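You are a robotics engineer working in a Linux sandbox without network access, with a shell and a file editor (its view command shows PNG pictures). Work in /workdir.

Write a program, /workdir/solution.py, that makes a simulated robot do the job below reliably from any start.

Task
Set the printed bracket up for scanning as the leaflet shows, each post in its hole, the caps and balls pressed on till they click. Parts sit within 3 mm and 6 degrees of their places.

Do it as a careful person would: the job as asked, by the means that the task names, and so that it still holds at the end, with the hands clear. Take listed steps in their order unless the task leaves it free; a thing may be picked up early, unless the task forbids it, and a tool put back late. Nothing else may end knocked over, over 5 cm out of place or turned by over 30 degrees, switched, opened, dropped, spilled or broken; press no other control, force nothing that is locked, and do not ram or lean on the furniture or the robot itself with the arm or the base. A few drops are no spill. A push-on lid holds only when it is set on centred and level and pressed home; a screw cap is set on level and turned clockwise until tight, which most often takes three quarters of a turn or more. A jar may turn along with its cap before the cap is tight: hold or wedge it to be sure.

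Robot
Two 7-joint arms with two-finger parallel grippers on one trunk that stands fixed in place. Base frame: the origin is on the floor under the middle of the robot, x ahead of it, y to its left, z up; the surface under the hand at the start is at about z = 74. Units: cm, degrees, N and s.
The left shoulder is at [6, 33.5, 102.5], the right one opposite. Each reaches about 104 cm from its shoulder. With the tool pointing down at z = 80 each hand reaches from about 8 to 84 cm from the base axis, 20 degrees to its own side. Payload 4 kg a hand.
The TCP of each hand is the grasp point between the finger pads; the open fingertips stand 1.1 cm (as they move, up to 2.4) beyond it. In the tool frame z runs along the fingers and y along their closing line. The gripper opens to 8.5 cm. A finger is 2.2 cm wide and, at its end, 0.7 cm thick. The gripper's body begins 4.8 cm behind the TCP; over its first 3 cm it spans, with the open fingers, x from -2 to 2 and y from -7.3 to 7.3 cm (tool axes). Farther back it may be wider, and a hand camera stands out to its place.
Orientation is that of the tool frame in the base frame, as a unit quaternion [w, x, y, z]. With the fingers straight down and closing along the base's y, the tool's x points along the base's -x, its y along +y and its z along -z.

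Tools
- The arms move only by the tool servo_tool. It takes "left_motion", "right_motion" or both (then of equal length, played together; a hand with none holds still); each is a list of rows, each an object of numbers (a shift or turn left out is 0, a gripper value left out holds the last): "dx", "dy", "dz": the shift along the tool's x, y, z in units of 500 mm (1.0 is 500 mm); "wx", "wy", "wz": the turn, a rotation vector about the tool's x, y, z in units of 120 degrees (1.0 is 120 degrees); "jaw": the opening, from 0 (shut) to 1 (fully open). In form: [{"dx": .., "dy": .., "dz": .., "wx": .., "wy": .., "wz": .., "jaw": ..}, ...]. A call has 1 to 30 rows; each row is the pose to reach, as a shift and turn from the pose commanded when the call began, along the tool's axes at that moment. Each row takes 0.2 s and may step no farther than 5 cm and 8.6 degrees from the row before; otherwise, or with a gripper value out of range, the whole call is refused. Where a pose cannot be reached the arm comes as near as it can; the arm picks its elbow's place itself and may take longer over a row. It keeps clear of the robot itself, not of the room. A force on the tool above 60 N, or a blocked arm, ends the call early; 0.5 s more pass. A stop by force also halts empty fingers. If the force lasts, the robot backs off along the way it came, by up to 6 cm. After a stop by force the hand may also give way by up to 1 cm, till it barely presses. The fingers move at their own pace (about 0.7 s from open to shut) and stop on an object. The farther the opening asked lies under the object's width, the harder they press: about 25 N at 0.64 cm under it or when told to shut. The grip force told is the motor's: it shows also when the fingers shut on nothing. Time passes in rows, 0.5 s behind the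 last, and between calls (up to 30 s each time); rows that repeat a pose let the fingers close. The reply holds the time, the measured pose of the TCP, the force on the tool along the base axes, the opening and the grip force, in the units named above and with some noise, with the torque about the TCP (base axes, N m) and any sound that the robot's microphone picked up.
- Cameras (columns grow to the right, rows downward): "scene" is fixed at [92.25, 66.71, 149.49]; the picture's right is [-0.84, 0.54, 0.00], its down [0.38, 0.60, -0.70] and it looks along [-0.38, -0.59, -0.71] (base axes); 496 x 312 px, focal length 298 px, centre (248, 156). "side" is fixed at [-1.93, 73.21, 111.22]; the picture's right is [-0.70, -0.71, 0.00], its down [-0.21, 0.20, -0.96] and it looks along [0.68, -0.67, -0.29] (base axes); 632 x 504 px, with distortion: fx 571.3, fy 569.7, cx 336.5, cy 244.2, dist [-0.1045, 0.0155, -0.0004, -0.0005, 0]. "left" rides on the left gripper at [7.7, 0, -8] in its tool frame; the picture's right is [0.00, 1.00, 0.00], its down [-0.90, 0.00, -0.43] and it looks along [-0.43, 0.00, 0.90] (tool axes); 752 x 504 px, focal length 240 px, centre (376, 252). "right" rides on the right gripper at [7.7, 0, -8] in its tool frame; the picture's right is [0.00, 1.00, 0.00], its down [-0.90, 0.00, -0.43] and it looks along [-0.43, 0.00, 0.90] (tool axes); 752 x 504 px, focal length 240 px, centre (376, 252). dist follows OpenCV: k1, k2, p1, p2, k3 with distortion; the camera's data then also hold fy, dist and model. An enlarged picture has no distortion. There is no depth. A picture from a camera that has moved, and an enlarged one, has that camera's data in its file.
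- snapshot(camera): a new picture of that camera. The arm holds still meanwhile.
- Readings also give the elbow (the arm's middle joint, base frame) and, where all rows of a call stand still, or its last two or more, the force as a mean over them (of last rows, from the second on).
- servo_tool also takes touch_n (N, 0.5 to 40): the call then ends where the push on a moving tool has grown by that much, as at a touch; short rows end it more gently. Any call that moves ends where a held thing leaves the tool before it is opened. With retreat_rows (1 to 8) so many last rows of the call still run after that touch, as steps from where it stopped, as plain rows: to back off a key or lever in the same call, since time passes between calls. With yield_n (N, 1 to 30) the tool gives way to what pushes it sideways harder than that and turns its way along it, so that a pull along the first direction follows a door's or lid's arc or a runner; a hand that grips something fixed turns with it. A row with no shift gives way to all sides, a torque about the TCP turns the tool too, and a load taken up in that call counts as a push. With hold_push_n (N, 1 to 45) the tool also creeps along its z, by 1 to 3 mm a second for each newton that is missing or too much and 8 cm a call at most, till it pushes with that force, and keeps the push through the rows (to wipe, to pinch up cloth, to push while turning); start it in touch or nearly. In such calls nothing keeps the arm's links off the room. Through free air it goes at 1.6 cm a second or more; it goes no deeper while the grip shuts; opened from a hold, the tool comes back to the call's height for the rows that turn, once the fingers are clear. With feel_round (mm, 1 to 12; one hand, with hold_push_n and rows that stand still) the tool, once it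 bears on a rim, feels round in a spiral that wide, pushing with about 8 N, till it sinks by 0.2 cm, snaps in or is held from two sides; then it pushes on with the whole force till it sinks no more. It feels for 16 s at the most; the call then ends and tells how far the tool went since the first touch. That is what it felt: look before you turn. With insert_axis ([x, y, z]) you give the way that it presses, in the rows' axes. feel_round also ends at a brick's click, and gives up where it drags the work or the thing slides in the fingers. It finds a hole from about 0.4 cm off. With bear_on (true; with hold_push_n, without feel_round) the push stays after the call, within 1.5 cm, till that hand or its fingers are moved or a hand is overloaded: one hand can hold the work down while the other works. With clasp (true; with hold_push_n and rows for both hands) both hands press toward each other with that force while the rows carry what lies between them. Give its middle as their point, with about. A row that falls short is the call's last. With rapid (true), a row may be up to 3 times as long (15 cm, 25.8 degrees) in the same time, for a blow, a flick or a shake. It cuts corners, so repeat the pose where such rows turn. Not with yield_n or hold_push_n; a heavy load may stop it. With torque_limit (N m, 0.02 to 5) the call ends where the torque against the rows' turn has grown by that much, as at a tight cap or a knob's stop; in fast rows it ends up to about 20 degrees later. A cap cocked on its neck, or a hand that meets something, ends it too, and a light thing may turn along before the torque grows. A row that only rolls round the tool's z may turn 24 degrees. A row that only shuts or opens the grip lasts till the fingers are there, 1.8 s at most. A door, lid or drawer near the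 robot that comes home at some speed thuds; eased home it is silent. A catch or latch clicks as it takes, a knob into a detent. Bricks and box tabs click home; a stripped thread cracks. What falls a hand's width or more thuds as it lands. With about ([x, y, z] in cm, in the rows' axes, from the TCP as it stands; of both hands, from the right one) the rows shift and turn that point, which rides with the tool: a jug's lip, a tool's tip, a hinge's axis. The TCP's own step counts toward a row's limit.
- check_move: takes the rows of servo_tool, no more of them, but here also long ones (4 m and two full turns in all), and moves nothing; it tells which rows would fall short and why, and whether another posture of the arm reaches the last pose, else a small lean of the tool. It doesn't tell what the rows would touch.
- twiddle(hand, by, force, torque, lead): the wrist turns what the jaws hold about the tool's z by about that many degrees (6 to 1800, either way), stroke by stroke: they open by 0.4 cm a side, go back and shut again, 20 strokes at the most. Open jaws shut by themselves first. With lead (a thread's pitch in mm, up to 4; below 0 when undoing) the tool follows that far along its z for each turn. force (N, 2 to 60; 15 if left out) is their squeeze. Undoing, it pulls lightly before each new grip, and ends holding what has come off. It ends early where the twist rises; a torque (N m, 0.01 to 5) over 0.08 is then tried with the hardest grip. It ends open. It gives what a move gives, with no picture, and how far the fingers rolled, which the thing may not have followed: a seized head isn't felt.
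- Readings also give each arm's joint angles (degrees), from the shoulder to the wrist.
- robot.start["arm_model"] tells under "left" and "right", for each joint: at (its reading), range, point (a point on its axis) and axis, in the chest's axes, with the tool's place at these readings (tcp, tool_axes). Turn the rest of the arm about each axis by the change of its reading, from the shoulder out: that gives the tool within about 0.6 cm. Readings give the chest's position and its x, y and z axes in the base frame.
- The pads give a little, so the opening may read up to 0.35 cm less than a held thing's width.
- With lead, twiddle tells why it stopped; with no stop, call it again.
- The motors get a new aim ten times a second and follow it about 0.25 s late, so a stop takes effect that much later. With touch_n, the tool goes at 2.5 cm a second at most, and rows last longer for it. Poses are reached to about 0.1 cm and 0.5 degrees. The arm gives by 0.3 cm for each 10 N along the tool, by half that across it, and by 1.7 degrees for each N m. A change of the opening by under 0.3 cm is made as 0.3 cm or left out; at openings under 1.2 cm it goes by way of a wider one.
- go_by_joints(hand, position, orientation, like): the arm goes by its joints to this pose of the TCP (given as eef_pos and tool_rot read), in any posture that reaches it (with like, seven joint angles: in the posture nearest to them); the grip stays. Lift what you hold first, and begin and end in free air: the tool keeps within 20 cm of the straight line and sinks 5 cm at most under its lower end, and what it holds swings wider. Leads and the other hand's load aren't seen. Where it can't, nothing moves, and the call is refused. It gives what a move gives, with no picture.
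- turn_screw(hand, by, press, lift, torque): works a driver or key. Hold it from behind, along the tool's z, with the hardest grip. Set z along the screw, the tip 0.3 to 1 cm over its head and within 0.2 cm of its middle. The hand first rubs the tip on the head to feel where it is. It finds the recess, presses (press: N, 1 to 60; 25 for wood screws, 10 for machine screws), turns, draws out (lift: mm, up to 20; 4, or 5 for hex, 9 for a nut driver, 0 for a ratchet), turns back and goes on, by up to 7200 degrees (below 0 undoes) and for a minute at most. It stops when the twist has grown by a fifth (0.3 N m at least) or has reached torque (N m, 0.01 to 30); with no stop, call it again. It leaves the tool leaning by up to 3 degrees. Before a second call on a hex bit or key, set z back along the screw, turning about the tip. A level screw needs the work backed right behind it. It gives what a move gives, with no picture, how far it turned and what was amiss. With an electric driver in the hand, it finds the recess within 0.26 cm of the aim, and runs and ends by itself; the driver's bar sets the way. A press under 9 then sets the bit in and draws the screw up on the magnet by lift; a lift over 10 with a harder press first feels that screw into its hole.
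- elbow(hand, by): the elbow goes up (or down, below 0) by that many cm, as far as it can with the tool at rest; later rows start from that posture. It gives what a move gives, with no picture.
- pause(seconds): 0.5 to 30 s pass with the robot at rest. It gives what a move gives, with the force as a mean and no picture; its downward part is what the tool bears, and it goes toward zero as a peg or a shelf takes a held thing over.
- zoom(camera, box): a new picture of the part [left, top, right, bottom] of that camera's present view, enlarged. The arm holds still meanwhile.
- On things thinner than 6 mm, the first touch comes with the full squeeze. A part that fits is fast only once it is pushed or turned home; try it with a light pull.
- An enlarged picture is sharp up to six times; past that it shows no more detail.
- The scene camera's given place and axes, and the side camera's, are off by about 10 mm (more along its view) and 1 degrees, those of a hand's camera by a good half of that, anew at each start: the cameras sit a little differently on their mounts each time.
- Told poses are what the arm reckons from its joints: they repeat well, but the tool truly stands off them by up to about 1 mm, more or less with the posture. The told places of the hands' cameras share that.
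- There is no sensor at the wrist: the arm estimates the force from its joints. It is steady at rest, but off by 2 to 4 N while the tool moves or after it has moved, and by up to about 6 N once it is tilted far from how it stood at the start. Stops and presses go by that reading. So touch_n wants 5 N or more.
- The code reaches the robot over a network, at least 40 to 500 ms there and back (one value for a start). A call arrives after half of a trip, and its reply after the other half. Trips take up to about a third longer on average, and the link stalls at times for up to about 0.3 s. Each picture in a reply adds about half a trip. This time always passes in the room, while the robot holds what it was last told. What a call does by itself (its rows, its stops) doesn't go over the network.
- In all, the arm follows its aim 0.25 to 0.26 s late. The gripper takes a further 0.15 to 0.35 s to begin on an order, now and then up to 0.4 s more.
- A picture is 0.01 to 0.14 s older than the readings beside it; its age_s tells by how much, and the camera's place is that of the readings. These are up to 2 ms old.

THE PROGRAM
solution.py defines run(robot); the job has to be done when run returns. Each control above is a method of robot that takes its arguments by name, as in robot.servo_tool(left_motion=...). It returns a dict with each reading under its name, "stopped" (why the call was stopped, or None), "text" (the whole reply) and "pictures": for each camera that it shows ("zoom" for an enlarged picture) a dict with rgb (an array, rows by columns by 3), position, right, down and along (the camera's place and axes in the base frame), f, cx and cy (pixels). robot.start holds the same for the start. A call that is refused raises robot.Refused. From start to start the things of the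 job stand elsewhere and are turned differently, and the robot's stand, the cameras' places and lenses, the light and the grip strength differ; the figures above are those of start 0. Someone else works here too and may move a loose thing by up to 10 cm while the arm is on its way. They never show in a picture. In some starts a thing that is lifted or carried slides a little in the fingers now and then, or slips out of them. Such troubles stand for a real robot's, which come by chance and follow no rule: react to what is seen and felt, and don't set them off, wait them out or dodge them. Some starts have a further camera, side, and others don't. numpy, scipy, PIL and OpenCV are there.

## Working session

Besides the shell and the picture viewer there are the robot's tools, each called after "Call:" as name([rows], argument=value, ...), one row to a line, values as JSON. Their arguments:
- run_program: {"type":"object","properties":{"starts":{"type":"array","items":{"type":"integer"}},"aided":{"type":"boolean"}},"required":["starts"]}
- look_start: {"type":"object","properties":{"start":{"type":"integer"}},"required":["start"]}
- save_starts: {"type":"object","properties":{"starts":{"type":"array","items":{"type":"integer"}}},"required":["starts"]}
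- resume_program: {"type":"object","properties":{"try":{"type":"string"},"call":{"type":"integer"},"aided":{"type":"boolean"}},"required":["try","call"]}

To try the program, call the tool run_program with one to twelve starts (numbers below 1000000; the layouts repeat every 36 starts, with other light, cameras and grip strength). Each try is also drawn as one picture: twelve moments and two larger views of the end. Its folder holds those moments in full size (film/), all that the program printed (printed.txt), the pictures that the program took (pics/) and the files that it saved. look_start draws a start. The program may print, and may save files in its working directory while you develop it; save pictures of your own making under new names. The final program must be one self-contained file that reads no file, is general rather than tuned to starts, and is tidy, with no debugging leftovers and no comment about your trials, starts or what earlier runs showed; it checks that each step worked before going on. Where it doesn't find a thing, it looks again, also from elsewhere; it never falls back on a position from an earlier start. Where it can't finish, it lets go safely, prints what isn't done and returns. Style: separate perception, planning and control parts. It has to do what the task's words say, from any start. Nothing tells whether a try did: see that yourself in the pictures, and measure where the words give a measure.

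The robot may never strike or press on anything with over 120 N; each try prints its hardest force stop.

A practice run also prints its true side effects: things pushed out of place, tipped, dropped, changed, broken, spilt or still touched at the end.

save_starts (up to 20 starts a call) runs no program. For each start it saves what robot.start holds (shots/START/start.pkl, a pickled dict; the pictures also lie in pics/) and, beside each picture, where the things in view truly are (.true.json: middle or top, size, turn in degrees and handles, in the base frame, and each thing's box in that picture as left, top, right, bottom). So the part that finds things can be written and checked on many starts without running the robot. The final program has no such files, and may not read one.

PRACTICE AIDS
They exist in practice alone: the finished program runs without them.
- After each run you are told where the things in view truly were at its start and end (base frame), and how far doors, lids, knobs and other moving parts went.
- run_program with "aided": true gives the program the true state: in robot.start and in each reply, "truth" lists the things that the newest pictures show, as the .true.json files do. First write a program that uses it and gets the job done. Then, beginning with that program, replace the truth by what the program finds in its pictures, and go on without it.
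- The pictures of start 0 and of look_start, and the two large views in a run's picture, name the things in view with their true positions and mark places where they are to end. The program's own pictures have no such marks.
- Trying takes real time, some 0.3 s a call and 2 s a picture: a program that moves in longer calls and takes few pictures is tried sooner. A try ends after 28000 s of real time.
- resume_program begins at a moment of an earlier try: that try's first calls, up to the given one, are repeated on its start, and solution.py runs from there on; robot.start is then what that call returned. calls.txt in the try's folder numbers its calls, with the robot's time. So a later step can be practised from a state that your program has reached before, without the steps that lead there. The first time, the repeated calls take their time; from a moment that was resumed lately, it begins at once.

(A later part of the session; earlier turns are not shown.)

```bash
cd /workdir && cat src/g_job.py
```

```text
# =============================================================================
# The job
# =============================================================================

HOVER = 7.0
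TOUCH, SEATING_PUSH, CLICK_PUSH = 8.0, 14.0, 36.0
ATTEMPTS = 7
LOOKOUTS = [(x, out * y, out * yaw) for out in SIDES.values()
            for x, y, yaw in ((48, 14, 0), (66, 14, 180), (70, 40, 180), (45, 42, 0), (62, 30, 90))]


class Job:
    """Finds the parts and seats them one by one."""

    def __init__(self, robot):
        readings = dict(robot.start)
        self.planner = Planner(readings)
        self.hands = {side: Hand(robot, side, readings, self.planner) for side in SIDES}
        self.hand = self.hands['left']   # the hand at work
        self.world = World()
        self.origin = None               # where the held part was taken from
        self.clicked = set()             # the seats at which a click was heard
        self.troubles = (Setback, robot.Refused)

    # ---- getting about

    def use(self, side):
        """Work with this hand from now on, with the other one out of its way."""
        if self.hand.side != side and self.hand.load:
            return
        self.hand = self.hands[side]
        for other in self.hands.values():
            if other is not self.hand:
                self.park(other)

    def go(self, goal, opening=None):
        self.hand.travel(goal, obstacle_points(self.world.things()), opening)

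    def park(self, hand):
        place = np.array([38.0, 52.0 * SIDES[hand.side], HIGH])
        if np.linalg.norm(hand.tool[:3, 3] - place) > 3:
            tools = pose(place, tool_axes(np.arange(0, 360, 15)))
            wrist = self.planner.arms[hand.side].solve(tools, 0)[0][:, 6]
            goal = tools[np.argmin(np.abs(wrist - np.clip(hand.joints[6], -110, 110)))]
            hand.travel(goal, obstacle_points(self.world.things()))

    # ---- finding things

    def wide_view(self):
        self.world.carried = self.hand.load and self.hand.load.kind
        return self.hand.look()

    def look_from(self, x, y, yaw, side=None):
        """A wide view from high over a place on the table."""
        self.use(side or ('left' if y > 0 else 'right'))
        out = SIDES[self.hand.side]
        tool = pose((np.clip(x, 38, 70), out * np.clip(out * y, -20, 50), 98), tool_axes(yaw))
        self.go(self.planner.arms[self.hand.side].drawn_in(tool), None if self.hand.load else JAW_SPAN)
        return self.wide_view()

    def find_landmarks(self, views):
        """Find the leaflet and the plate roughly, in views whose cameras are not calibrated yet."""
        self.world = World()
        for kind in (LEAFLET, PLATE):
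            found = [item for view in views for item in self.world.candidates(kind, 0, [view]) if item[0] > LIKELY]
            self.world.loose += apart(found)[:1]

    def survey(self, attempt):
        """Calibrate both cameras on the plate and find everything on the table."""
        if attempt:
            self.find_landmarks([self.look_from(55, 14 * out, 60 * attempt) for out in SIDES.values()])
        else:
            self.find_landmarks([hand.first_view for hand in self.hands.values()])
        if not self.world.plate:
            raise Setback('the plate is not in sight')
        views = [view for side in SIDES for view in self.survey_side(side, 10 * attempt)]
        self.world = World([self.world.plate], table=find_table(views))
        self.world.search(views)

    def survey_side(self, side, spin):
        hand, out = self.hands[side], SIDES[side]
        x, y, _ = self.world.plate.centre
        stations = [(x - 3, y + 3 * out, 0), (x + 3, y + 2 * out, 90 * out), (x + 1, y + 12 * out, 180),
                    (70, 38 * out, 180), (58, 33 * out, 90 * out)]
        views = [self.look_from(x, y, yaw + spin, side) for x, y, yaw in stations] + [hand.first_view]
        result = calibrate(views, hand.mount)
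        if not result:
            raise Setback(f'the {side} camera could not be calibrated')
        hand.mount, plate = result
        self.world.plate.frame = plate.frame
        return views

    def seek(self, kind):
        """Look over the table, first from where the hand is and then from ever farther, for a thing of this kind."""
        x, y, _ = self.hand.tool[:3, 3]
        lookouts = [(x, y, 0), (x, y, 180)] + sorted(LOOKOUTS, key=lambda place: np.hypot(place[0] - x, place[1] - y))
        views = []
        while not self.world.all_of(kind):
            if len(views) == len(lookouts):
                raise Setback(f'no {kind.name} is in sight')
            views.append(self.look_from(*lookouts[len(views)]))
            self.world.search(views[-1:])
            if len(views) > 1:
                self.world.search(views)

    def close_view(self, seat):
        return self.hand.look_at(apply(seat.frame(self.world.plate), seat.kind.corners), 2.5)

    # ---- taking a part

    def approach(self, seat):
        """Hover over a part for the seat until a look from there bears the plan out."""
        for _ in range(6):
            self.seek(PLATE)
            self.seek(seat.kind)
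            way = self.planner.way_to_seat(seat, self.world)
            if not way:
                for thing in self.world.all_of(seat.kind):
                    x, y, _ = thing.centre
                    self.world.refind(thing, self.look_from(x, y, 180 * (x > 60)))
                raise Setback(f'there is no way to take a {seat.kind.name}')
            thing, planned = way.thing, way.thing.frame
            self.use(way.side)
            self.go(shifted(way.grasp, HOVER * Z), way.opening)
            self.world.update(self.wide_view(), thing)
            if thing in self.world.loose and self.world.refind(thing, self.hand.look_at(thing.skin, 1.5)):
                shift, angle = difference(thing.kind, planned, thing.frame)
                way.grasp = follow_thing(way.grasp, thing, planned)
                points = obstacle_points(self.world.without(thing).things())
                if shift < 1 and angle < 10 and self.planner.crowding(way.grasp, way.opening, points) < np.inf:
                    return way
        raise Setback(f'the {seat.kind.name} does not stay where it was seen')

    def pick(self, way):
        hand, thing, planned = self.hand, way.thing, way.thing.frame
        hand.move(shifted(way.grasp, (HOVER - 1.5) * Z))
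        if hand.move(way.grasp, touch_n=TOUCH):
            raise Setback(f'the hand met something over the {thing.kind.name}')
        in_sight = self.world.refind(thing, hand.look_at(thing.skin, 1.5))
        if not in_sight or difference(thing.kind, planned, thing.frame)[0] > 0.4:
            raise Setback(f'the {thing.kind.name} is not between the fingers')
        self.world.loose.remove(thing)
        self.origin = thing.frame
        hand.grip(thing)
        hand.rise(3.0)

    def fetch(self, seat):
        """Get a part for the seat into a hand, by way of stopovers where it lies badly."""
        for _ in range(4):
            way = self.approach(seat)
            self.pick(way)
            if way.stopover is None:
                return
            self.set_down(way.stopover)
        raise Setback(f'the {seat.kind.name} does not come to lie well')

    # ---- putting a part down

    def tool_for(self, part, goals):
        """The best pose of the tool for bringing a part, given in the tool's frame, to one of the goal frames."""
        points = obstacle_points(self.world.things())
        _, best = self.planner.placing(self.hand.side, part.kind, part.frame, goals, points)
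        if best is None:
            raise Setback(f'the {part.kind.name} cannot be put in place as it is held')
        return goals[best] @ inverse(part.frame)

    def set_down(self, goals):
        """Put the held part down in one of the goal frames."""
        hand = self.hand
        goal = self.tool_for(hand.load, goals)
        self.go(shifted(goal, 3 * Z))
        hand.move(shifted(goal, 1.5 * Z), step=1.0)
        hand.push(goal, TOUCH)
        self.world.loose.append(Thing(hand.load.kind, goal @ hand.load.frame))
        hand.release()
        hand.rise(HOVER)

    def put_back(self):
        """Put the held part where it came from, or else on a free spot."""
        kind = self.hand.load.kind
        try:
            self.set_down(alike_frames(kind, self.origin))
        except Setback:
            if not self.hand.load:
                raise
            frames = [frame for spot in self.planner.free_spots(kind, self.world, 3) for tilt in kind.tilts
                      for frame in resting_frames(kind, tilt, spot)]
            self.set_down(np.concatenate([alike_frames(kind, frame) for frame in frames]))

    def sight_seat(self, seat):
        """From one close view of the held part and its seat: the pose of the tool that would seat it."""
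        hand = self.hand
        view = hand.look_at(np.array([*hand.held.skin, *apply(seat.frame(self.world.plate), seat.kind.corners)]), 2.5)
        held = find_in_hand(hand.held, view)
        if not held:
            raise Setback(f'the {seat.kind.name} does not show in the fingers')
        hand.load.frame = inverse(hand.tool) @ held.frame
        plate = find_plate_nearby(self.world, view, [held]) or self.world.plate
        return nearest_alike(seat.kind, seat.frame(plate), held.frame) @ inverse(hand.load.frame)

    def line_up(self, seat):
        """Hold the part straight over its seat; returns the pose of the tool that would seat it."""
        hand, above = self.hand, (seat.kind.entry + 2.0) * Z
        for _ in range(4):
            self.seek(PLATE)
            frame = seat.frame(self.world.plate)
            self.go(shifted(self.tool_for(hand.load, alike_frames(seat.kind, frame)), above))
            self.world.update(self.wide_view(), self.world.plate)
            if self.world.plate and difference(seat.kind, frame, seat.frame(self.world.plate))[0] < 1:
                goal = self.sight_seat(seat)
                if hand.is_at(shifted(goal, above)):
                    return goal
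        raise Setback(f'the {seat.kind.name} does not stay lined up')

    def insert(self, seat):
        """Bring the held part down into its seat and let go of it there."""
        hand, kind = self.hand, seat.kind
        goal = self.line_up(seat)
        hand.move(shifted(goal, (kind.entry + 0.3) * Z), step=1.0)
        hand.push(goal, SEATING_PUSH)
        if not hand.clicked and hand.tool[2, 3] > goal[2, 3] + (0.6 if kind.clicks else 0.3):
            hand.feel_way_in()
        if kind.clicks and hand.clicked:
            self.clicked.add(seat)
        else:
            miss = (self.sight_seat(seat) @ hand.load.frame)[:3, 3] - hand.held.frame[:3, 3]
            if np.linalg.norm(miss[:2]) > 0.35 or miss[2] < -0.6:
                raise Setback(f'the {kind.name} did not go into its seat')
        hand.release()
        hand.rise(HOVER)

    def check_seat(self, seat):
        """See whether the seat holds its part; one that stands there askew counts as loose."""
        thing = find_on_seat(self.world, seat, self.close_view(seat))
        self.world.seated = [other for other in self.world.seated if other is not seat]
        if thing and sits_on(seat, thing, self.world.plate):
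            self.world.seated.append(seat)
            return True
        self.clicked.discard(seat)
        self.world.loose += [thing] if thing else []
        return False

    def press_home(self, seat):
        """Press a cap or ball from above with shut fingertips until it clicks or takes the full push twice."""
        hand, kind = self.hand, seat.kind
        under_tips = Thing(kind, pose((0, 0, fingertip(0) + kind.corners[:, 2].max() + 0.3), DOWN))
        goal = shifted(self.tool_for(under_tips, alike_frames(kind, seat.frame(self.world.plate))), -0.3 * Z)
        self.go(shifted(goal, 3 * Z), 0)
        for _ in range(2):
            if seat not in self.clicked:
                hand.move(shifted(goal, 0.8 * Z), step=1.0)
                hand.push(goal, CLICK_PUSH)
            if hand.clicked:
                self.clicked.add(seat)
        hand.move(shifted(goal, 4 * Z), kind.width + 2)

    # ---- the steps in their order

    def place(self, seat, attempt):
        if attempt:
            self.back_off(seat)
        if self.hand.load and attempt in (2, 4):
            self.put_back()
        if seat not in self.world.seated:
            if not self.hand.load:
                self.fetch(seat)
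            self.insert(seat)
            if not self.check_seat(seat):
                raise Setback(f'the {seat.kind.name} does not stand on its seat')
        if seat.kind.clicks and seat not in self.clicked:
            self.press_home(seat)
            if not self.check_seat(seat):
                raise Setback(f'the {seat.kind.name} came off under the push')

    def lift_clear(self):
        tool = self.hand.tool
        if tool[2, 3] < TABLE_Z + 18:
            self.hand.move(at_height(tool, min(tool[2, 3] + HOVER, TABLE_Z + 20)), step=1.5)

    def back_off(self, seat):
        """After a setback, lift the hand clear and see how things stand; a lost part may have fallen into its seat."""
        self.lift_clear()
        view, plate = self.wide_view(), self.world.plate
        if plate and self.world.missing(seat.kind) > 0:
            if np.linalg.norm((seat.frame(plate) - self.hand.tool)[:2, 3]) < 6:
                self.check_seat(seat)
        self.world.update(view)

    def inspect(self, attempt):
        """Look the fixture over; a topmost part that shows on its seat from no side counts as not seated."""
        doubtful = [seat for seat in self.world.seated if seat.kind in (CAP, DRUM, BALL)]
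        self.seek(PLATE)
        plate = self.world.plate
        for yaw in (0, 180, 90):
            if doubtful:
                self.look_from(*plate.centre[:2], yaw + 20 * attempt)
                view = self.hand.look_at(obstacle_points([plate, *self.world.seated_things()]), 0)
                doubtful = [seat for seat in doubtful
                            if not ((thing := find_on_seat(self.world, seat, view)) and sits_on(seat, thing, plate))]
        self.world.seated = [seat for seat in self.world.seated if seat not in doubtful]
        self.clicked -= set(doubtful)

    def withdraw(self, attempt):
        """Put down what is still held and take the hands clear."""
        self.lift_clear()
        if self.hand.load:
            self.put_back()
        for hand in self.hands.values():
            self.park(hand)

    def persist(self, step, *details):
        """Try a step until it works; returns whether it did."""
        for attempt in range(ATTEMPTS):
            try:
                step(*details, attempt)
                return True
            except self.troubles as trouble:
                print(f'Setback: {trouble}.')
        return False

    def assemble(self):
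        """Seat the parts in the leaflet's order, as far as that works, and once more what the last look misses."""
        for _ in range(2):
            for seat in SEATS:
                if seat not in self.world.seated and not self.persist(self.place, seat):
                    return
            self.persist(self.inspect)
            if len(self.world.seated) == len(SEATS):
                return

    def report(self):
        for number, step in enumerate(LEAFLET_STEPS, 1):
            for seat in step:
                if seat not in self.world.seated:
                    print(f'Not done: step {number}, a {seat.kind.name} is not on its seat.')
                elif seat.kind.clicks and seat not in self.clicked:
                    print(f'Not sure: step {number}, a {seat.kind.name} was pressed on, but no click was heard.')
        print(f'{len(self.world.seated)} of {len(SEATS)} parts are on their seats.')


def run(robot):
    job = Job(robot)
    try:
        if job.persist(job.survey):
            job.assemble()
    finally:
        job.persist(job.withdraw)
        job.report()
```

```bash
cd /workdir && cat src/f_control.py
```

```text
# =============================================================================
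# Control
# =============================================================================

GIVE = 0.08   # how far the arm gives for each newton


class Setback(Exception):
    """A step did not work out; the job may try again."""


class Hand:
    """One arm with its gripper and camera."""

    def __init__(self, robot, side, readings, planner):
        self.robot, self.side, self.readings, self.planner = robot, side, readings, planner
        picture = robot.start['pictures'][side]
        axes = Rotation.from_matrix(np.stack([picture[name] for name in ('right', 'down', 'along')], 1))
        self.mount = inverse(self.tool) @ pose(picture['position'], axes.as_matrix())
        self.table_colour = np.median(picture['rgb'][100:290, 200:550].reshape(-1, 3), axis=0)
        self.first_view = self._view(picture)
        self.load = None       # the held part, with its frame in the tool's
        self.clicked = False   # whether a click was heard since the last push began

    @property
    def tool(self):
        w, x, y, z = self.readings[f'{self.side}_tool_rot']
        return pose(self.readings[f'{self.side}_eef_pos'], Rotation.from_quat([x, y, z, w]).as_matrix())

    @property
    def opening(self):
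        return self.readings[f'{self.side}_width']

    @property
    def joints(self):
        return np.array(self.readings[f'{self.side}_joint angles'])

    @property
    def held(self):
        return Thing(self.load.kind, self.tool @ self.load.frame)

    def _view(self, picture):
        return View(picture, self.tool, self.opening, self.mount, self.table_colour)

    def look(self):
        view = self._view(self.robot.snapshot(camera=self.side)['pictures'][self.side])
        if self.load:
            view.hand.append(self.held)
        return view

    def look_at(self, points, border):
        """An enlarged view of the points with a border of so many cm round them."""
        wide = self.first_view
        as_first = apply(wide.frame @ inverse(self.tool @ self.mount), points)
        pixels = np.clip(wide.project(as_first), 0, wide.size)
        low, high = pixels.min(0), pixels.max(0)
        share = np.max((high - low + 2 * border * wide.scale(as_first.mean(0))) / wide.size)
        size = np.clip(share, 1 / 6, 0.99) * wide.size
        corner = np.clip((low + high - size) / 2, 0.1, wide.size - size - 0.1)
        reply = self.robot.zoom(camera=self.side, box=[*corner.tolist(), *(corner + size).tolist()])
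        return self._view(reply['pictures']['zoom'])

    def follow(self, poses, opening=None, aim=None, **options):
        """Go through the poses; returns whether the touch that the options ask for ended the move.

        aim is the commanded pose, if a force holds the tool off it.
        """
        while len(poses):
            steps = inverse(self.tool if aim is None else aim) @ np.asarray(poses[:30])
            turns = to_rotvec(steps[:, :3, :3])
            count = max(np.argmax(np.append(np.linalg.norm(turns, axis=1) > 165, True)), 1)
            rows = [dict(zip(('dx', 'dy', 'dz', 'wx', 'wy', 'wz'), map(float, [*step[:3, 3] / 50, *spin / 120])))
                    for step, spin in zip(steps[:count], turns)]
            if opening is not None:
                rows[0]['jaw'] = float(np.clip(opening / JAW_SPAN, 0, 1))
            stopped = self._note(self.robot.servo_tool(**{f'{self.side}_motion': rows}, **options))
            if stopped and not options:
                raise Setback(f'the {self.side} hand was stopped: {stopped}')
            if stopped:
                return True
            poses, opening, aim = poses[count:], None, None
        return False

    def _note(self, reply):
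        """Take in the readings and sounds of a move; returns why it was stopped, if it was."""
        self.readings.update(reply)
        self.clicked |= any(sound in reply['text'].partition('heard:')[2] for sound in ('snap', 'click'))
        self._check_load()
        return reply['stopped']

    def move(self, goal, opening=None, step=2.0, **options):
        """Go straight to a pose nearby."""
        return self.follow([*blend(self.tool, goal, step=step), goal], opening, **options)

    def rise(self, height):
        self.move(shifted(self.tool, height * Z), step=1.5)

    def push(self, goal, force):
        """Go slowly straight down through a pose until that force is met, and take the force off again."""
        heights = np.arange(self.tool[2, 3] - goal[2, 3], -0.5 - force * GIVE, -0.2)[1:31]
        rows = [shifted(goal, height * Z) for height in heights]
        self.clicked = False
        if not self.follow(rows, touch_n=force):
            self.follow([*blend(rows[-1], at_height(goal, self.tool[2, 3]), step=1.0)], aim=rows[-1])

    def feel_way_in(self):
        down = self.tool[:3, :3].T @ -Z
        self.follow([self.tool] * 3, hold_push_n=14, feel_round=3, insert_axis=down.tolist())

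    def set_jaws(self, opening):
        self.follow([self.tool] * 4, opening)

    def grip(self, thing):
        """Shut the fingers on a thing that stands between them."""
        self.set_jaws(0)
        self.load = Thing(thing.kind, centred(thing.kind, inverse(self.tool) @ thing.frame))
        self._check_load()

    def release(self):
        width, self.load = max(self.load.kind.width, self.opening), None
        self.set_jaws(width + RELEASE_SPARE)

    def is_at(self, goal):
        miss = inverse(goal) @ self.tool
        return np.linalg.norm(miss[:3, 3]) < 0.6 and np.linalg.norm(to_rotvec(miss[:3, :3])) < 2.5

    def _check_load(self):
        """If the opening does not fit the part that should be held, let go and raise a setback."""
        if self.load and abs(self.opening - self.load.kind.width) > 0.5:
            name = self.load.kind.name
            self.release()
            raise Setback(f'the {name} is not in the fingers')

    def travel(self, goal, points, opening=None):
        """Go to a pose over whatever stands in between."""
        boxes = hand_boxes(max(self.opening, opening or 0))
        if self.load:
            corners = apply(self.load.frame, self.load.kind.corners)
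            boxes = np.concatenate([boxes, [[corners.min(0), corners.max(0)]]])
        path = self.planner.route(self.side, self.tool, goal, self.joints[2], boxes, points)
        if path is not None:
            self.follow([*path, goal], opening)
        if not self.is_at(goal):
            self._travel_by_joints(goal, opening)

    def _travel_by_joints(self, goal, opening):
        """Change the arm's posture high over the table on the way to the goal."""
        arm = self.planner.arms[self.side]
        self.move(arm.drawn_in(at_height(self.tool, HIGH)), opening)
        above = arm.drawn_in(at_height(goal, HIGH))
        x, y, z, w = Rotation.from_matrix(above[:3, :3]).as_quat().tolist()
        self._note(self.robot.go_by_joints(hand=self.side, position=above[:3, 3].tolist(), orientation=[w, x, y, z],
                                           like=arm.solve(above, 0)[0][0].tolist()))
        self.move(at_height(goal, max(goal[2, 3], TABLE_Z + 20)))
        self.move(goal)
        if not self.is_at(goal):
            raise Setback(f'the {self.side} hand did not reach its goal')
```

```bash
cd /workdir && cat src/a_geometry.py src/b_things.py
```

```text
"""Set a printed bracket up on a hole plate for scanning, as its leaflet shows.

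The file has five parts: geometry, the things of the job, perception, planning
and control; the job itself stands at the end. Lengths are in cm, angles in
degrees, forces in N. A pose is a 4 x 4 matrix in the robot's base frame.
"""
from dataclasses import dataclass, field
from functools import cached_property, lru_cache

import cv2
import numpy as np
from scipy.optimize import least_squares
from scipy.spatial import ConvexHull, KDTree
from scipy.spatial.transform import Rotation

# =============================================================================
# Geometry
# =============================================================================

X, Y, Z = np.eye(3)
DOWN = np.diag([-1.0, 1.0, -1.0])


def unit(v):
    return v / np.maximum(np.linalg.norm(v, axis=-1, keepdims=True), 1e-12)


def turn(axis, degrees):
    """Rotation matrix about an axis; an array of angles gives an array of matrices."""
    angle = np.radians(np.asarray(degrees, float))[..., None, None]
    x, y, z = unit(np.asarray(axis, float))
    k = np.array([[0, -z, y], [z, 0, -x], [-y, x, 0]])
    return np.eye(3) + np.sin(angle) * k + (1 - np.cos(angle)) * (k @ k)


def from_rotvec(degrees):
    return Rotation.from_rotvec(degrees, degrees=True).as_matrix()


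def to_rotvec(matrix):
    return Rotation.from_matrix(matrix).as_rotvec(degrees=True)


def pose(position=(0, 0, 0), rotation=np.eye(3)):
    position, rotation = np.asarray(position, float), np.asarray(rotation, float)
    out = np.zeros(np.broadcast_shapes(position.shape[:-1], rotation.shape[:-2]) + (4, 4))
    out[..., :3, :3], out[..., :3, 3], out[..., 3, 3] = rotation, position, 1
    return out


def nudge(six):
    """The small pose made of a shift and a rotation vector."""
    return pose(six[:3], from_rotvec(six[3:6]))


def inverse(frame):
    back = np.swapaxes(frame[..., :3, :3], -1, -2)
    return pose(-(back @ frame[..., :3, 3:])[..., 0], back)


def apply(frame, points):
    return np.asarray(points, float) @ frame[:3, :3].T + frame[:3, 3]


def shifted(frame, shift):
    out = np.array(frame)
    out[..., :3, 3] += shift
    return out


def angle_between(a, b):
    return np.degrees(np.arccos(np.clip(np.sum(unit(a) * unit(b), axis=-1), -1, 1)))


def heading(v):
    return np.degrees(np.arctan2(v[..., 1], v[..., 0]))


def wrap(degrees):
    return (degrees + 180) % 360 - 180


def swing(a, b):
    """The least rotation that takes direction a to direction b."""
    axis = np.cross(a, b)
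    return turn(axis if np.linalg.norm(axis) > 1e-9 else np.cross(a, [0.3, 0.5, 0.8]), angle_between(a, b))


def tool_axes(yaw, pitch=0.0, roll=0.0):
    """Fingers down; at yaw 0 the camera is on the robot's side, and pitch lowers the camera."""
    return turn(Z, yaw) @ DOWN @ turn(Y, -np.asarray(pitch)) @ turn(X, roll)


def circle(radius, z=0.0, centre=(0, 0), count=32):
    a = np.linspace(0, 2 * np.pi, count, endpoint=False)
    return np.stack([centre[0] + radius * np.cos(a), centre[1] + radius * np.sin(a), np.full(count, z)], 1)


# =============================================================================
# The things of the job
# =============================================================================

TABLE_Z = 74.0
TABLE_SIZE = np.array([86.0, 140.0])
WITHIN_TABLE = np.array([(30.0, -58.0), (98.0, 58.0)])
PITCH = 4.2
RACK_PITCH = 4.6
PEG_LENGTH = 1.2
JAW_SPAN = 8.52
SIDES = {'left': 1, 'right': -1}


@dataclass(eq=False)
class Piece:
    """A convex piece of one material."""
    material: str
    corners: np.ndarray

    @cached_property
    def hull(self):
        return ConvexHull(self.corners)

    @cached_property
    def planes(self):
        return np.unique(self.hull.equations.round(5), axis=0)


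@dataclass(eq=False)
class Mark:
    """An outline on a level face; its material lies inside it, or outside if it is a hole."""
    material: str
    outline: np.ndarray
    hole: bool = False


@dataclass(eq=False)
class Kind:
    """A kind of thing. Its z axis is up as it stands in the fixture."""
    name: str
    material: str
    pieces: list
    marks: list = field(default_factory=list)
    heart: tuple = (0, 0, 0)   # a point amid its main material
    period: float = 0          # the turn about z after which it looks the same; 0 if it is round
    tilts: tuple = (0,)        # the tilts at which it can rest on a level top
    holes: tuple = ()          # the mouths of the holes that take pegs
    has_peg: bool = False
    width: float = 0.0         # between the fingers
    grips: tuple = ()          # the points that the middle of the pads may take
    finger_floor: float = -9   # the fingertips stay above this height
    entry: float = 0.0         # how far it goes down from first meeting its seat
    clicks: bool = False

    @cached_property
    def corners(self):
        return np.concatenate([piece.corners for piece in self.pieces])

    @cached_property
    def radius(self):
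        return np.linalg.norm(self.corners - self.heart, axis=1).max()

    @cached_property
    def skin(self):
        """Points spread over the surface, for telling how near the hand comes."""
        step = np.clip(self.radius / 16, 0.35, 1.2)
        points = [self.corners]
        for piece in self.pieces:
            for a, b, c in piece.corners[piece.hull.simplices]:
                count = int(max(np.linalg.norm(b - a), np.linalg.norm(c - a), np.linalg.norm(c - b)) / step) + 1
                u, v = np.array(np.tril_indices(count + 1))[..., None] / count
                points.append(a + u * (b - a) + v * (c - b))
        points = np.concatenate(points)
        return points[np.unique(np.round(points / step), axis=0, return_index=True)[1]]

    def resting(self, tilt):
        """Its frame as it rests at that tilt on the plane z = 0, with its heart over the origin."""
        frame = pose(rotation=turn(Y, tilt)) @ pose(-np.array(self.heart))
        return shifted(frame, -Z * apply(frame, self.corners)[:, 2].min())


@dataclass(eq=False)
class Thing:
    kind: Kind
    frame: np.ndarray

    @property
    def centre(self):
        return apply(self.frame, self.kind.heart)

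    @property
    def tilt(self):
        return angle_between(self.frame[:3, 2], Z)

    @property
    def skin(self):
        return apply(self.frame, self.kind.skin)


def lathe(material, *profile, centre=(0, 0)):
    return Piece(material, np.concatenate([circle(r, z, centre) for r, z in profile]))


def box(material, low, high):
    return Piece(material, np.array(np.meshgrid(*zip(low, high)), float).reshape(3, -1).T)


def lattice(columns, rows, pitch, z):
    return [((i - (columns - 1) / 2) * pitch, (j - (rows - 1) / 2) * pitch, z)
            for j in range(rows) for i in range(columns)]


def peg(material):
    return lathe(material, (0.4, 0), (0.5, 0.1), (0.5, PEG_LENGTH))


def stem(name, material, length, lying):
    top = length - 0.9
    return Kind(name, material,
                [peg('steel'), lathe(material, (1.0, 1.2), (1.0, 1.48)), lathe(material, (0.65, 1.48), (0.65, top)),
                 lathe('steel', (0.35, top), (0.35, length - 0.11), (0.25, length))],
                heart=(0, 0, max(2.9, top - 3)), tilts=(0, lying), has_peg=True, width=1.3,
                grips=[(0, 0, max(3.1, top - 3))], finger_floor=1.9, entry=PEG_LENGTH)


def rack(name, columns, rows):
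    x, y = columns * RACK_PITCH / 2, rows * RACK_PITCH / 2
    holes = lattice(columns, rows, RACK_PITCH, 1.8)
    return Kind(name, 'dark', [box('dark', (-x, -y, 0), (x, y, 1.8))],
                [Mark('any', circle(0.6, 1.8, hole), hole=True) for hole in holes],
                heart=(0, 0, 1.8), period=180, holes=holes)


HOLES = lattice(5, 4, PITCH, 0)
STRIPE = np.array([(-10, -8.9, 0), (10, -8.9, 0), (10, -8.1, 0), (-10, -8.1, 0)])
FEET = [(-PITCH, 0), (PITCH, 0), (0, 2 * PITCH)]
BOSS = (0, 0.7)

PLATE = Kind('hole plate', 'grey',
             [box('grey', (-11.2, -9.2, -0.05), (11.2, 9.2, 0)), box('any', (-11.2, -9.2, -2), (11.2, 9.2, -0.05))],
             [Mark('ring', circle(radius, 0, hole), hole=radius < 0.7) for hole in HOLES for radius in (0.86, 0.652)]
             + [Mark('amber', STRIPE)],
             period=360, holes=HOLES)
LEAFLET = Kind('leaflet', 'white', [Piece('white', box('white', (0, -21, 0), (0.2, 21, 30.9)).corners @ turn(Y, 30).T)],
               heart=(2.5, 0, 4.3), period=360)
WIDE_RACK = rack('wide rack', 3, 2)
LONG_RACK = rack('long rack', 4, 1)
REST_POST = Kind('rest post', 'blue',
                 [peg('steel'), lathe('blue', (1.1, 1.2), (1.1, 2.92), (1.01, 3.0)),
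                  lathe('steel', (0.4, 3.0), (0.4, 4.0), (0.22, 4.2))],
                 heart=(0, 0, 2.1), tilts=(0, 90), has_peg=True, width=2.2,
                 grips=[(0, 0, 2.2)], finger_floor=1.55, entry=PEG_LENGTH)
CLAMP_POST = Kind('clamp post', 'amber',
                  [peg('amber'), lathe('amber', (0.895, 1.2), (0.895, 3.76), (0.86, 3.8)),
                   lathe('amber', (0.4, 3.8), (0.4, 5.73), (0.28, 5.85))],
                  heart=(0, 0, 2.5), tilts=(0, 90), has_peg=True, width=1.8,
                  grips=[(0, 0, 2.7)], finger_floor=1.6, entry=PEG_LENGTH)
BRACKET = Kind('bracket', 'amber',
               [Piece('amber', np.concatenate([circle(1.15, z, end) for z in (0, 0.8) for end in (BOSS, foot)]))
                for foot in FEET] + [lathe('amber', (2.11, 0), (2.11, 0.8), centre=BOSS),
                                     lathe('amber', (2.0, 0.8), (2.0, 3.29), (1.89, 3.4), centre=BOSS)],
               [Mark('any', circle(0.46, 0.8, foot), hole=True) for foot in FEET],
               heart=(*BOSS, 0.8), period=360, width=4.0, grips=[(*BOSS, 2.4)], finger_floor=1.3, entry=1.2)
STRAP = Kind('strap', 'red', [box('red', (-5.59, -1, 0), (5.59, 1, 1))],
             [Mark('any', circle(0.49, 1, (x, 0)), hole=True) for x in (-PITCH, PITCH)],
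             heart=(0, 0, 0.5), period=180, width=2.0, grips=[(x, 0, 0.5) for x in (-4.2, -3.6, 0, 3.6, 4.2)], entry=2.1)
CAP = Kind('cap', 'dark', [lathe('dark', (1.12, 0), (1.12, 1.34), (0.9, 1.58))],
           heart=(0, 0, 0.8), tilts=(0, 90, 180), width=2.2, grips=[(0, 0, 0.8)], finger_floor=0.3, entry=1.1, clicks=True)
DRUM = Kind('target drum', 'dark', [peg('steel'), lathe('dark', (1.5, 1.2), (1.5, 3.68), (1.38, 3.81))],
            [Mark('white', circle(0.9, 3.81)), Mark('white', circle(0.35, 3.81), hole=True)],
            heart=(0, 0, 2.0), tilts=(0, 90), has_peg=True, width=3.0,
            grips=[(0, 0, 2.6)], finger_floor=1.6, entry=PEG_LENGTH)
SHORT_STEM = stem('short stem', 'green', 5.1, 97)
LONG_STEM = stem('long stem', 'dark', 9.3, 93)
BALL = Kind('ball', 'white',
            [lathe('steel', (0.905, 0), (0.905, 0.94), (0.85, 1.0)),
             lathe('white', *[(1.406 * np.sin(a), 2.19 - 1.406 * np.cos(a)) for a in np.linspace(0.55, 3.1, 16)])],
            heart=(0, 0, 2.19), tilts=(76.4, 0), width=2.8, grips=[(0, 0, 2.19)], entry=0.9, clicks=True)


@dataclass(eq=False)
class Seat:
    """A part's place: the column and row of the holes under it, and its foot's height over the plate."""
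    kind: Kind
    column: float
    row: float
    height: float = -PEG_LENGTH

    def frame(self, plate):
        return plate.frame @ pose((self.column * PITCH, self.row * PITCH, self.height))


LEAFLET_STEPS = [
    [Seat(REST_POST, -1, -0.5), Seat(REST_POST, 1, -0.5), Seat(REST_POST, 0, 1.5)],
    [Seat(CLAMP_POST, -1, 0.5), Seat(CLAMP_POST, 1, 0.5)],
    [Seat(BRACKET, 0, -0.5, 1.8)],
    [Seat(STRAP, 0, 0.5, 2.6)],
    [Seat(CAP, -1, 0.5, 3.6), Seat(CAP, 1, 0.5, 3.6)],
    [Seat(DRUM, 2, 1.5)],
    [Seat(SHORT_STEM, -1, -1.5), Seat(LONG_STEM, 2, -0.5), Seat(LONG_STEM, -2, 1.5)],
    [Seat(BALL, -1, -1.5, 3.0), Seat(BALL, 2, -0.5, 7.2), Seat(BALL, -2, 1.5, 7.2)],
]
SEATS = [seat for step in LEAFLET_STEPS for seat in step]
SURROUNDINGS = (PLATE, LEAFLET, WIDE_RACK, LONG_RACK)
PARTS = (BRACKET, STRAP, REST_POST, SHORT_STEM, CLAMP_POST, LONG_STEM, DRUM, CAP, BALL)


def fingertip(opening):
    """How far the fingertips stand beyond the TCP."""
    return np.sqrt(5.715 ** 2 - (3.757 - (8.5 - opening) / 2) ** 2) - 3.29


def finger_boxes(opening):
    """The pads, their backs and the knuckles as (low, high) corners in the tool frame."""
    tip, y = fingertip(opening), opening / 2
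    one = np.array([[(-1.1, y, tip - 3.75), (1.1, y + 0.7, tip)],
                    [(-0.75, y + 0.7, tip - 3.75), (0.75, y + 1.3, tip - 0.6)],
                    [(-1.4, y, tip - 5.5), (1.4, y + 3.2, tip - 3.8)]])
    return np.concatenate([one, np.sort(one * [1, -1, 1], axis=1)])


BODY_BOXES = np.array([[(-2, -6.7, -8), (2, 6.7, -3)],          # linkage
                       [(-3, -4.3, -12), (3, 4.3, -4.8)],       # palm
                       [(-5.4, -2.5, -12), (-3, 2.5, -7.7)],    # cable block
                       [(3, -1.6, -11.2), (9.7, 1.6, -7.7)],    # camera
                       [(3, -5, -17), (8, 5, -13)],             # vision module
                       [(-4.5, -4.5, -36), (4.5, 4.5, -9.5)]])  # wrist


@lru_cache(maxsize=None)
def hand_in_view(opening):
    """The parts of the gripper that its own camera sees."""
    pieces = [box('dark', low, high) for low, high in finger_boxes(opening)]
    root = box('dark', (-2, 0.6, -9), (2, 5.5, -7)).corners
    links = [Piece('dark', np.concatenate([pieces[i].corners, root * [1, side, 1]]))
             for i, side in ((2, 1), (5, -1))]
    return Kind('hand', 'dark', pieces + links + [box('dark', (-3.7, -2, -12), (3.7, 2, -6))])
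```

```bash
cd /workdir && cat src/c_view.py
```

```text
# =============================================================================
# Perception
# =============================================================================

def ramp(value, zero, one):
    return np.clip((value - zero) / (one - zero), 0, 1)


def sample(image, pixels):
    """Bilinear look-up at an array of (column, row) places."""
    grid = np.ascontiguousarray(pixels, np.float32).reshape(len(pixels), -1, 2)
    values = cv2.remap(image, grid, None, cv2.INTER_LINEAR, borderMode=cv2.BORDER_REPLICATE)
    return values.reshape(pixels.shape[:-1] + image.shape[2:])


class View:
    """A hand camera's picture, with the tool's pose and the camera's mount on the tool."""

    def __init__(self, picture, tool, opening, mount, table_colour):
        self.rgb = np.asarray(picture['rgb'], np.float32)
        self.focal = picture['f']
        self.middle = np.array([picture['cx'], picture['cy']]) - 0.5
        self.size = np.array(self.rgb.shape[1::-1])
        self.tool = tool
        self.frame = tool @ mount
        self.hand = [Thing(hand_in_view(round(opening, 1)), tool)]
        self.table_colour = table_colour
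        self._maps = {}

    @property
    def eye(self):
        return self.frame[:3, 3]

    def project(self, points):
        local = (points - self.eye) @ self.frame[:3, :3]
        return local[..., :2] / np.maximum(local[..., 2:], 0.3) * self.focal + self.middle

    def contains(self, pixels, border):
        return np.all((pixels > border) & (pixels < self.size - 1 - border), axis=-1)

    def scale(self, point):
        """Pixels to a cm at that point."""
        return self.focal / max((point - self.eye) @ self.frame[:3, 2], 1.0)

    @cached_property
    def smooth(self):
        return cv2.GaussianBlur(self.rgb, (0, 0), 0.8)

    @cached_property
    def tints(self):
        """Lightness, redness and blueness as logarithms, each against the bare table nearby."""
        log = np.log((self.smooth + 6) / (self.table_colour + 6)).astype(np.float32)
        light, red, blue = log[..., 1], log[..., 0] - log[..., 1], log[..., 2] - log[..., 1]
        bare = ((np.abs(red) < 0.05) & (np.abs(blue) < 0.07) & (light > -0.8)).astype(np.float32)
        total, weight = (cv2.GaussianBlur(cv2.resize(a, (47, 32), interpolation=cv2.INTER_AREA), (0, 0), 3)
                         for a in (light * bare, bare))
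        return light - cv2.resize(total / (weight + 0.05), tuple(map(int, self.size))), red, blue

    def likeness(self, material):
        """How much each pixel looks like the material, from 0 to 1."""
        if material not in self._maps:
            light, red, blue = self.tints
            cool = blue - red
            plain = ramp(cool, 0.6, 0.45) * ramp(np.abs(red), 0.35, 0.22) * ramp(blue, -0.3, -0.15)
            rules = {
                'blue': lambda: ramp(cool, 0.45, 0.75) * ramp(blue, 0.1, 0.3),
                'green': lambda: ramp(red, -0.22, -0.45) * ramp(blue, 0.15, 0.0),
                'red': lambda: ramp(red, 0.3, 0.55) * ramp(blue, -0.5, -0.25),
                'amber': lambda: ramp(blue, -0.17, -0.4) * ramp(red, -0.12, -0.02),
                'dark': lambda: ramp(light - cool, -0.6, -0.95) * plain,
                'white': lambda: ramp(cool + 0.3 * light, 0.08, 0.2) * ramp(light, -0.25, 0.0) * plain,
                'steel': lambda: ramp(cool, 0.05, 0.14) * ramp(light, -0.85, -0.55) * plain,
                'grey': lambda: ramp(cool, 0.1, 0.22) * plain,
                'table': lambda: ramp(np.abs(cool), 0.16, 0.09) * ramp(np.abs(red), 0.12, 0.07) * ramp(light, -1.1, -0.8),
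                'ring': lambda: 2.5 * light,
                'any': lambda: np.zeros_like(light),
            }
            self._maps[material] = rules[material]().astype(np.float32)
        return self._maps[material]

    def over(self, area):
        """A mask that is 1 where the picture has this rectangle of the table's plane for its background."""
        columns, rows = (np.arange(n, dtype=np.float32) - middle for n, middle in zip(self.size, self.middle))
        rays = [right * columns + down * rows[:, None] + along * self.focal for right, down, along in self.frame[:3, :3]]
        reach = (self.eye[2] - TABLE_Z) / np.maximum(-rays[2], 1e-3)
        x, y = (self.eye[i] + reach * rays[i] for i in (0, 1))
        return (x > area[0, 0]) & (x < area[1, 0]) & (y > area[0, 1]) & (y < area[1, 1])

    def open_area(self, things):
        """A mask that is 1 where neither the hand nor any of these things shows."""
        mask = np.ones(self.size[::-1], np.uint8)
        for thing in [*things, *self.hand]:
            for piece in thing.kind.pieces:
                points = apply(thing.frame, piece.corners)
                if ((points - self.eye) @ self.frame[:3, 2]).max() > 1:
                    pixels = np.clip(self.project(points), -30000, 30000)
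                    cv2.fillConvexPoly(mask, cv2.convexHull(np.round(pixels).astype(np.int32)), 0)
        return cv2.erode(mask, np.ones((5, 5), np.uint8), borderValue=0).astype(np.float32)


@dataclass
class Edges:
    """Points on a thing's outlines as one view shows them; the normals point away from their material."""
    points: np.ndarray
    normals: np.ndarray
    materials: np.ndarray

    def __getitem__(self, keep):
        return Edges(self.points[keep], self.normals[keep], self.materials[keep])


def first_hit(piece, frame, eye, targets):
    """Where the rays from the eye enter the piece, as a share of the way to their targets."""
    local = inverse(frame)
    origin = apply(local, eye)
    slope = (apply(local, targets) - origin) @ piece.planes[:, :3].T
    slope[np.abs(slope) < 1e-9] = 1e-9
    cross = -(piece.planes[:, :3] @ origin + piece.planes[:, 3]) / slope
    enter = np.where(slope < 0, cross, 0).max(1)
    leave = np.where(slope > 0, cross, np.inf).min(1)
    return np.where(enter < leave, enter, np.inf)


def trace(loop, pixels, spacing):
    """Points about a spacing apart along a closed outline, and the outward normals in the picture."""
    run = np.roll(pixels, -1, 0) - pixels
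    length = np.clip(np.linalg.norm(run, axis=1), 1e-6, 600)
    ends = np.cumsum(length)
    count = int(np.clip(ends[-1] / spacing, 8, 160))
    along = (np.arange(count) + 0.5) * ends[-1] / count
    i = np.searchsorted(ends, along)
    share = (1 - (ends[i] - along) / length[i])[:, None]
    sense = np.sign(np.sum(pixels[:, 0] * run[:, 1] - pixels[:, 1] * run[:, 0]))
    return loop[i] * (1 - share) + np.roll(loop, -1, 0)[i] * share, sense * unit(run[i])[:, ::-1] * [1, -1]


def visible_edges(thing, view, blockers=(), spacing=4.0, border=3):
    """The outlines of a thing that neither it nor the blockers hide, in its own frame."""
    kind, frame = thing.kind, thing.frame
    parts = []
    for index, piece in enumerate(kind.pieces):
        pixels = view.project(apply(frame, piece.corners))
        hull = cv2.convexHull(pixels.astype(np.float32), returnPoints=False)[:, 0]
        parts.append((*trace(piece.corners[hull], pixels[hull], spacing), piece.material, index))
    for mark in kind.marks:
        if apply(inverse(frame), view.eye)[2] > mark.outline[0, 2] + 1.5:
            points, normals = trace(mark.outline, view.project(apply(frame, mark.outline)), spacing)
            parts.append((points, -normals if mark.hole else normals, mark.material, -1))
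    counts = [len(part[0]) for part in parts]
    edges = Edges(np.concatenate([part[0] for part in parts]), np.concatenate([part[1] for part in parts]),
                  np.repeat([part[2] for part in parts], counts))
    owner = np.repeat([part[3] for part in parts], counts)
    world = apply(frame, edges.points)
    beside = world + 0.04 * edges.normals @ view.frame[:3, :2].T
    in_front = 1 - 0.15 / np.linalg.norm(world - view.eye, axis=1)
    keep = view.contains(view.project(world), border) & ((world - view.eye) @ view.frame[:3, 2] > 2)
    for index, piece in enumerate(kind.pieces):
        if len(parts) > 1:
            hit = first_hit(piece, frame, view.eye, beside)
            same = (edges.materials == piece.material) & (owner >= 0)
            keep &= (owner == index) | ~((hit < in_front) | (same & np.isfinite(hit)))
    for other in blockers:
        sight = unit(other.centre - view.eye)
        near = keep & (np.linalg.norm(np.cross(unit(world - view.eye), sight), axis=1)
                       * np.linalg.norm(other.centre - view.eye) < other.kind.radius + 0.2)
        for piece in other.kind.pieces if near.any() else ():
            keep[near] &= first_hit(piece, other.frame, view.eye, beside[near]) > in_front[near]
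    return edges[keep]


def contrast(view, edges, pixels, offset):
    """How much more each edge's material shows inside it than outside; pixels may have leading axes."""
    out = np.zeros(pixels.shape[:-1], np.float32)
    for material in np.unique(edges.materials):
        of = edges.materials == material
        depth = np.clip(0.1 * view.focal / (view.eye[2] - TABLE_Z), 0.8, offset) if material == 'ring' else offset
        inner, outer = (pixels[..., of, :] + side * depth * edges.normals[of] for side in (-1, 1))
        inside, outside = sample(view.likeness(material), inner), sample(view.likeness(material), outer)
        if material == 'dark':
            outside = outside * ramp(sample(view.tints[0], outer) - sample(view.tints[0], inner), 0.45, 0.1)
        out[..., of] = np.minimum(inside - outside, 1)
    return out


def match_edges(view, edges, frame, reach):
    """For each edge point, the place across it where the picture changes as it should, and a weight."""
    pixels = view.project(apply(frame, edges.points))
    steps = np.arange(-reach - 2, reach + 2.01, 0.5)
    line = pixels[None] + steps[:, None, None] * edges.normals
    colour = sample(view.smooth, line)
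    change = np.zeros(line.shape[:2])
    change[1:-1] = np.linalg.norm(colour[2:] - colour[:-2], axis=2)
    fitting = np.maximum(contrast(view, edges, line, 2.5), 0.25)
    merit = np.sqrt(change) * fitting * np.exp(-0.5 * (steps[:, None] / (1.2 * reach)) ** 2)
    best, each = merit[4:-4].argmax(0) + 4, np.arange(len(pixels))
    window = best + np.arange(-2, 3)[:, None]
    best = window[change[window, each].argmax(0), each]
    left, peak, right = (change[best + k, each] for k in (-2, 0, 2))
    bend = 2 * peak - left - right
    shift = steps[best] + np.clip(0.5 * (right - left) / np.maximum(bend, 1e-3), -1, 1)
    weight = ramp(peak, 3, 12) * ramp(fitting[best, each], 0, 0.5) * (bend > 0)
    return np.sum(pixels * edges.normals, axis=1) + shift, weight


def fit(thing, views, axes, spread, first_reach, blockers=()):
    """Move a thing so that its outlines meet the pictures' edges.

    spread: how far it may be off along and about the given axes; first_reach: how many pixels
    off an edge may be. Returns the thing and the share of its outlines that the pictures bear out.
    The last unknown lets all outlines swell, so that blur or a slightly other size is not taken for depth.
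    """
    anchor = pose(thing.centre, axes)
    local = inverse(anchor) @ thing.frame
    basis = np.diag(np.asarray(spread, float))[:, np.flatnonzero(spread)]
    state, support = np.zeros(basis.shape[1] + 1), 0.0
    slack = max(1.3, 0.02 * views[0].scale(thing.centre))

    def place(values):
        return anchor @ nudge(basis @ values[:-1]) @ local

    for reach in np.geomspace(first_reach, 2, int(2.3 * np.log(first_reach)) + 1):
        now = Thing(thing.kind, place(state))
        found = []
        for view in views:
            edges = visible_edges(now, view, [*blockers, *view.hand])
            if len(edges.points):
                found.append((view, edges, *match_edges(view, edges, now.frame, reach + abs(state[-1]) * slack)))
        if not found:
            return now, 0.0
        weight = np.concatenate([item[3] for item in found])

        def misses(values):
            frame = place(values)
            return np.concatenate([np.sum(v.project(apply(frame, e.points)) * e.normals, axis=1) - goal
                                   for v, e, goal, _ in found]) + 0.5 * slack * values[-1]

        miss, ones = misses(state), np.eye(len(state))
        slopes = np.stack([(misses(state + 0.01 * step) - miss) / 0.01 for step in ones], 1)
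        change = np.zeros(len(state))
        for tolerance in np.array([1, 0.5, 0.3, 0.2, 0.2]) * reach:
            trust = 0.5 * weight / (1 + ((miss + slopes @ change) / tolerance) ** 2) ** 2
            change = -np.linalg.solve(slopes.T @ (trust[:, None] * slopes) + ones, slopes.T @ (trust * miss) + state)
        state = state + change
        counted = np.where(np.isin(np.concatenate([item[1].materials for item in found]), ('any', 'steel')), 0.3, 1.0)
        support = np.sum(counted * (weight > 0.3) * (np.abs(miss + slopes @ change) < slack)) / (counted.sum() + 5)
    return Thing(thing.kind, place(state)), support
```

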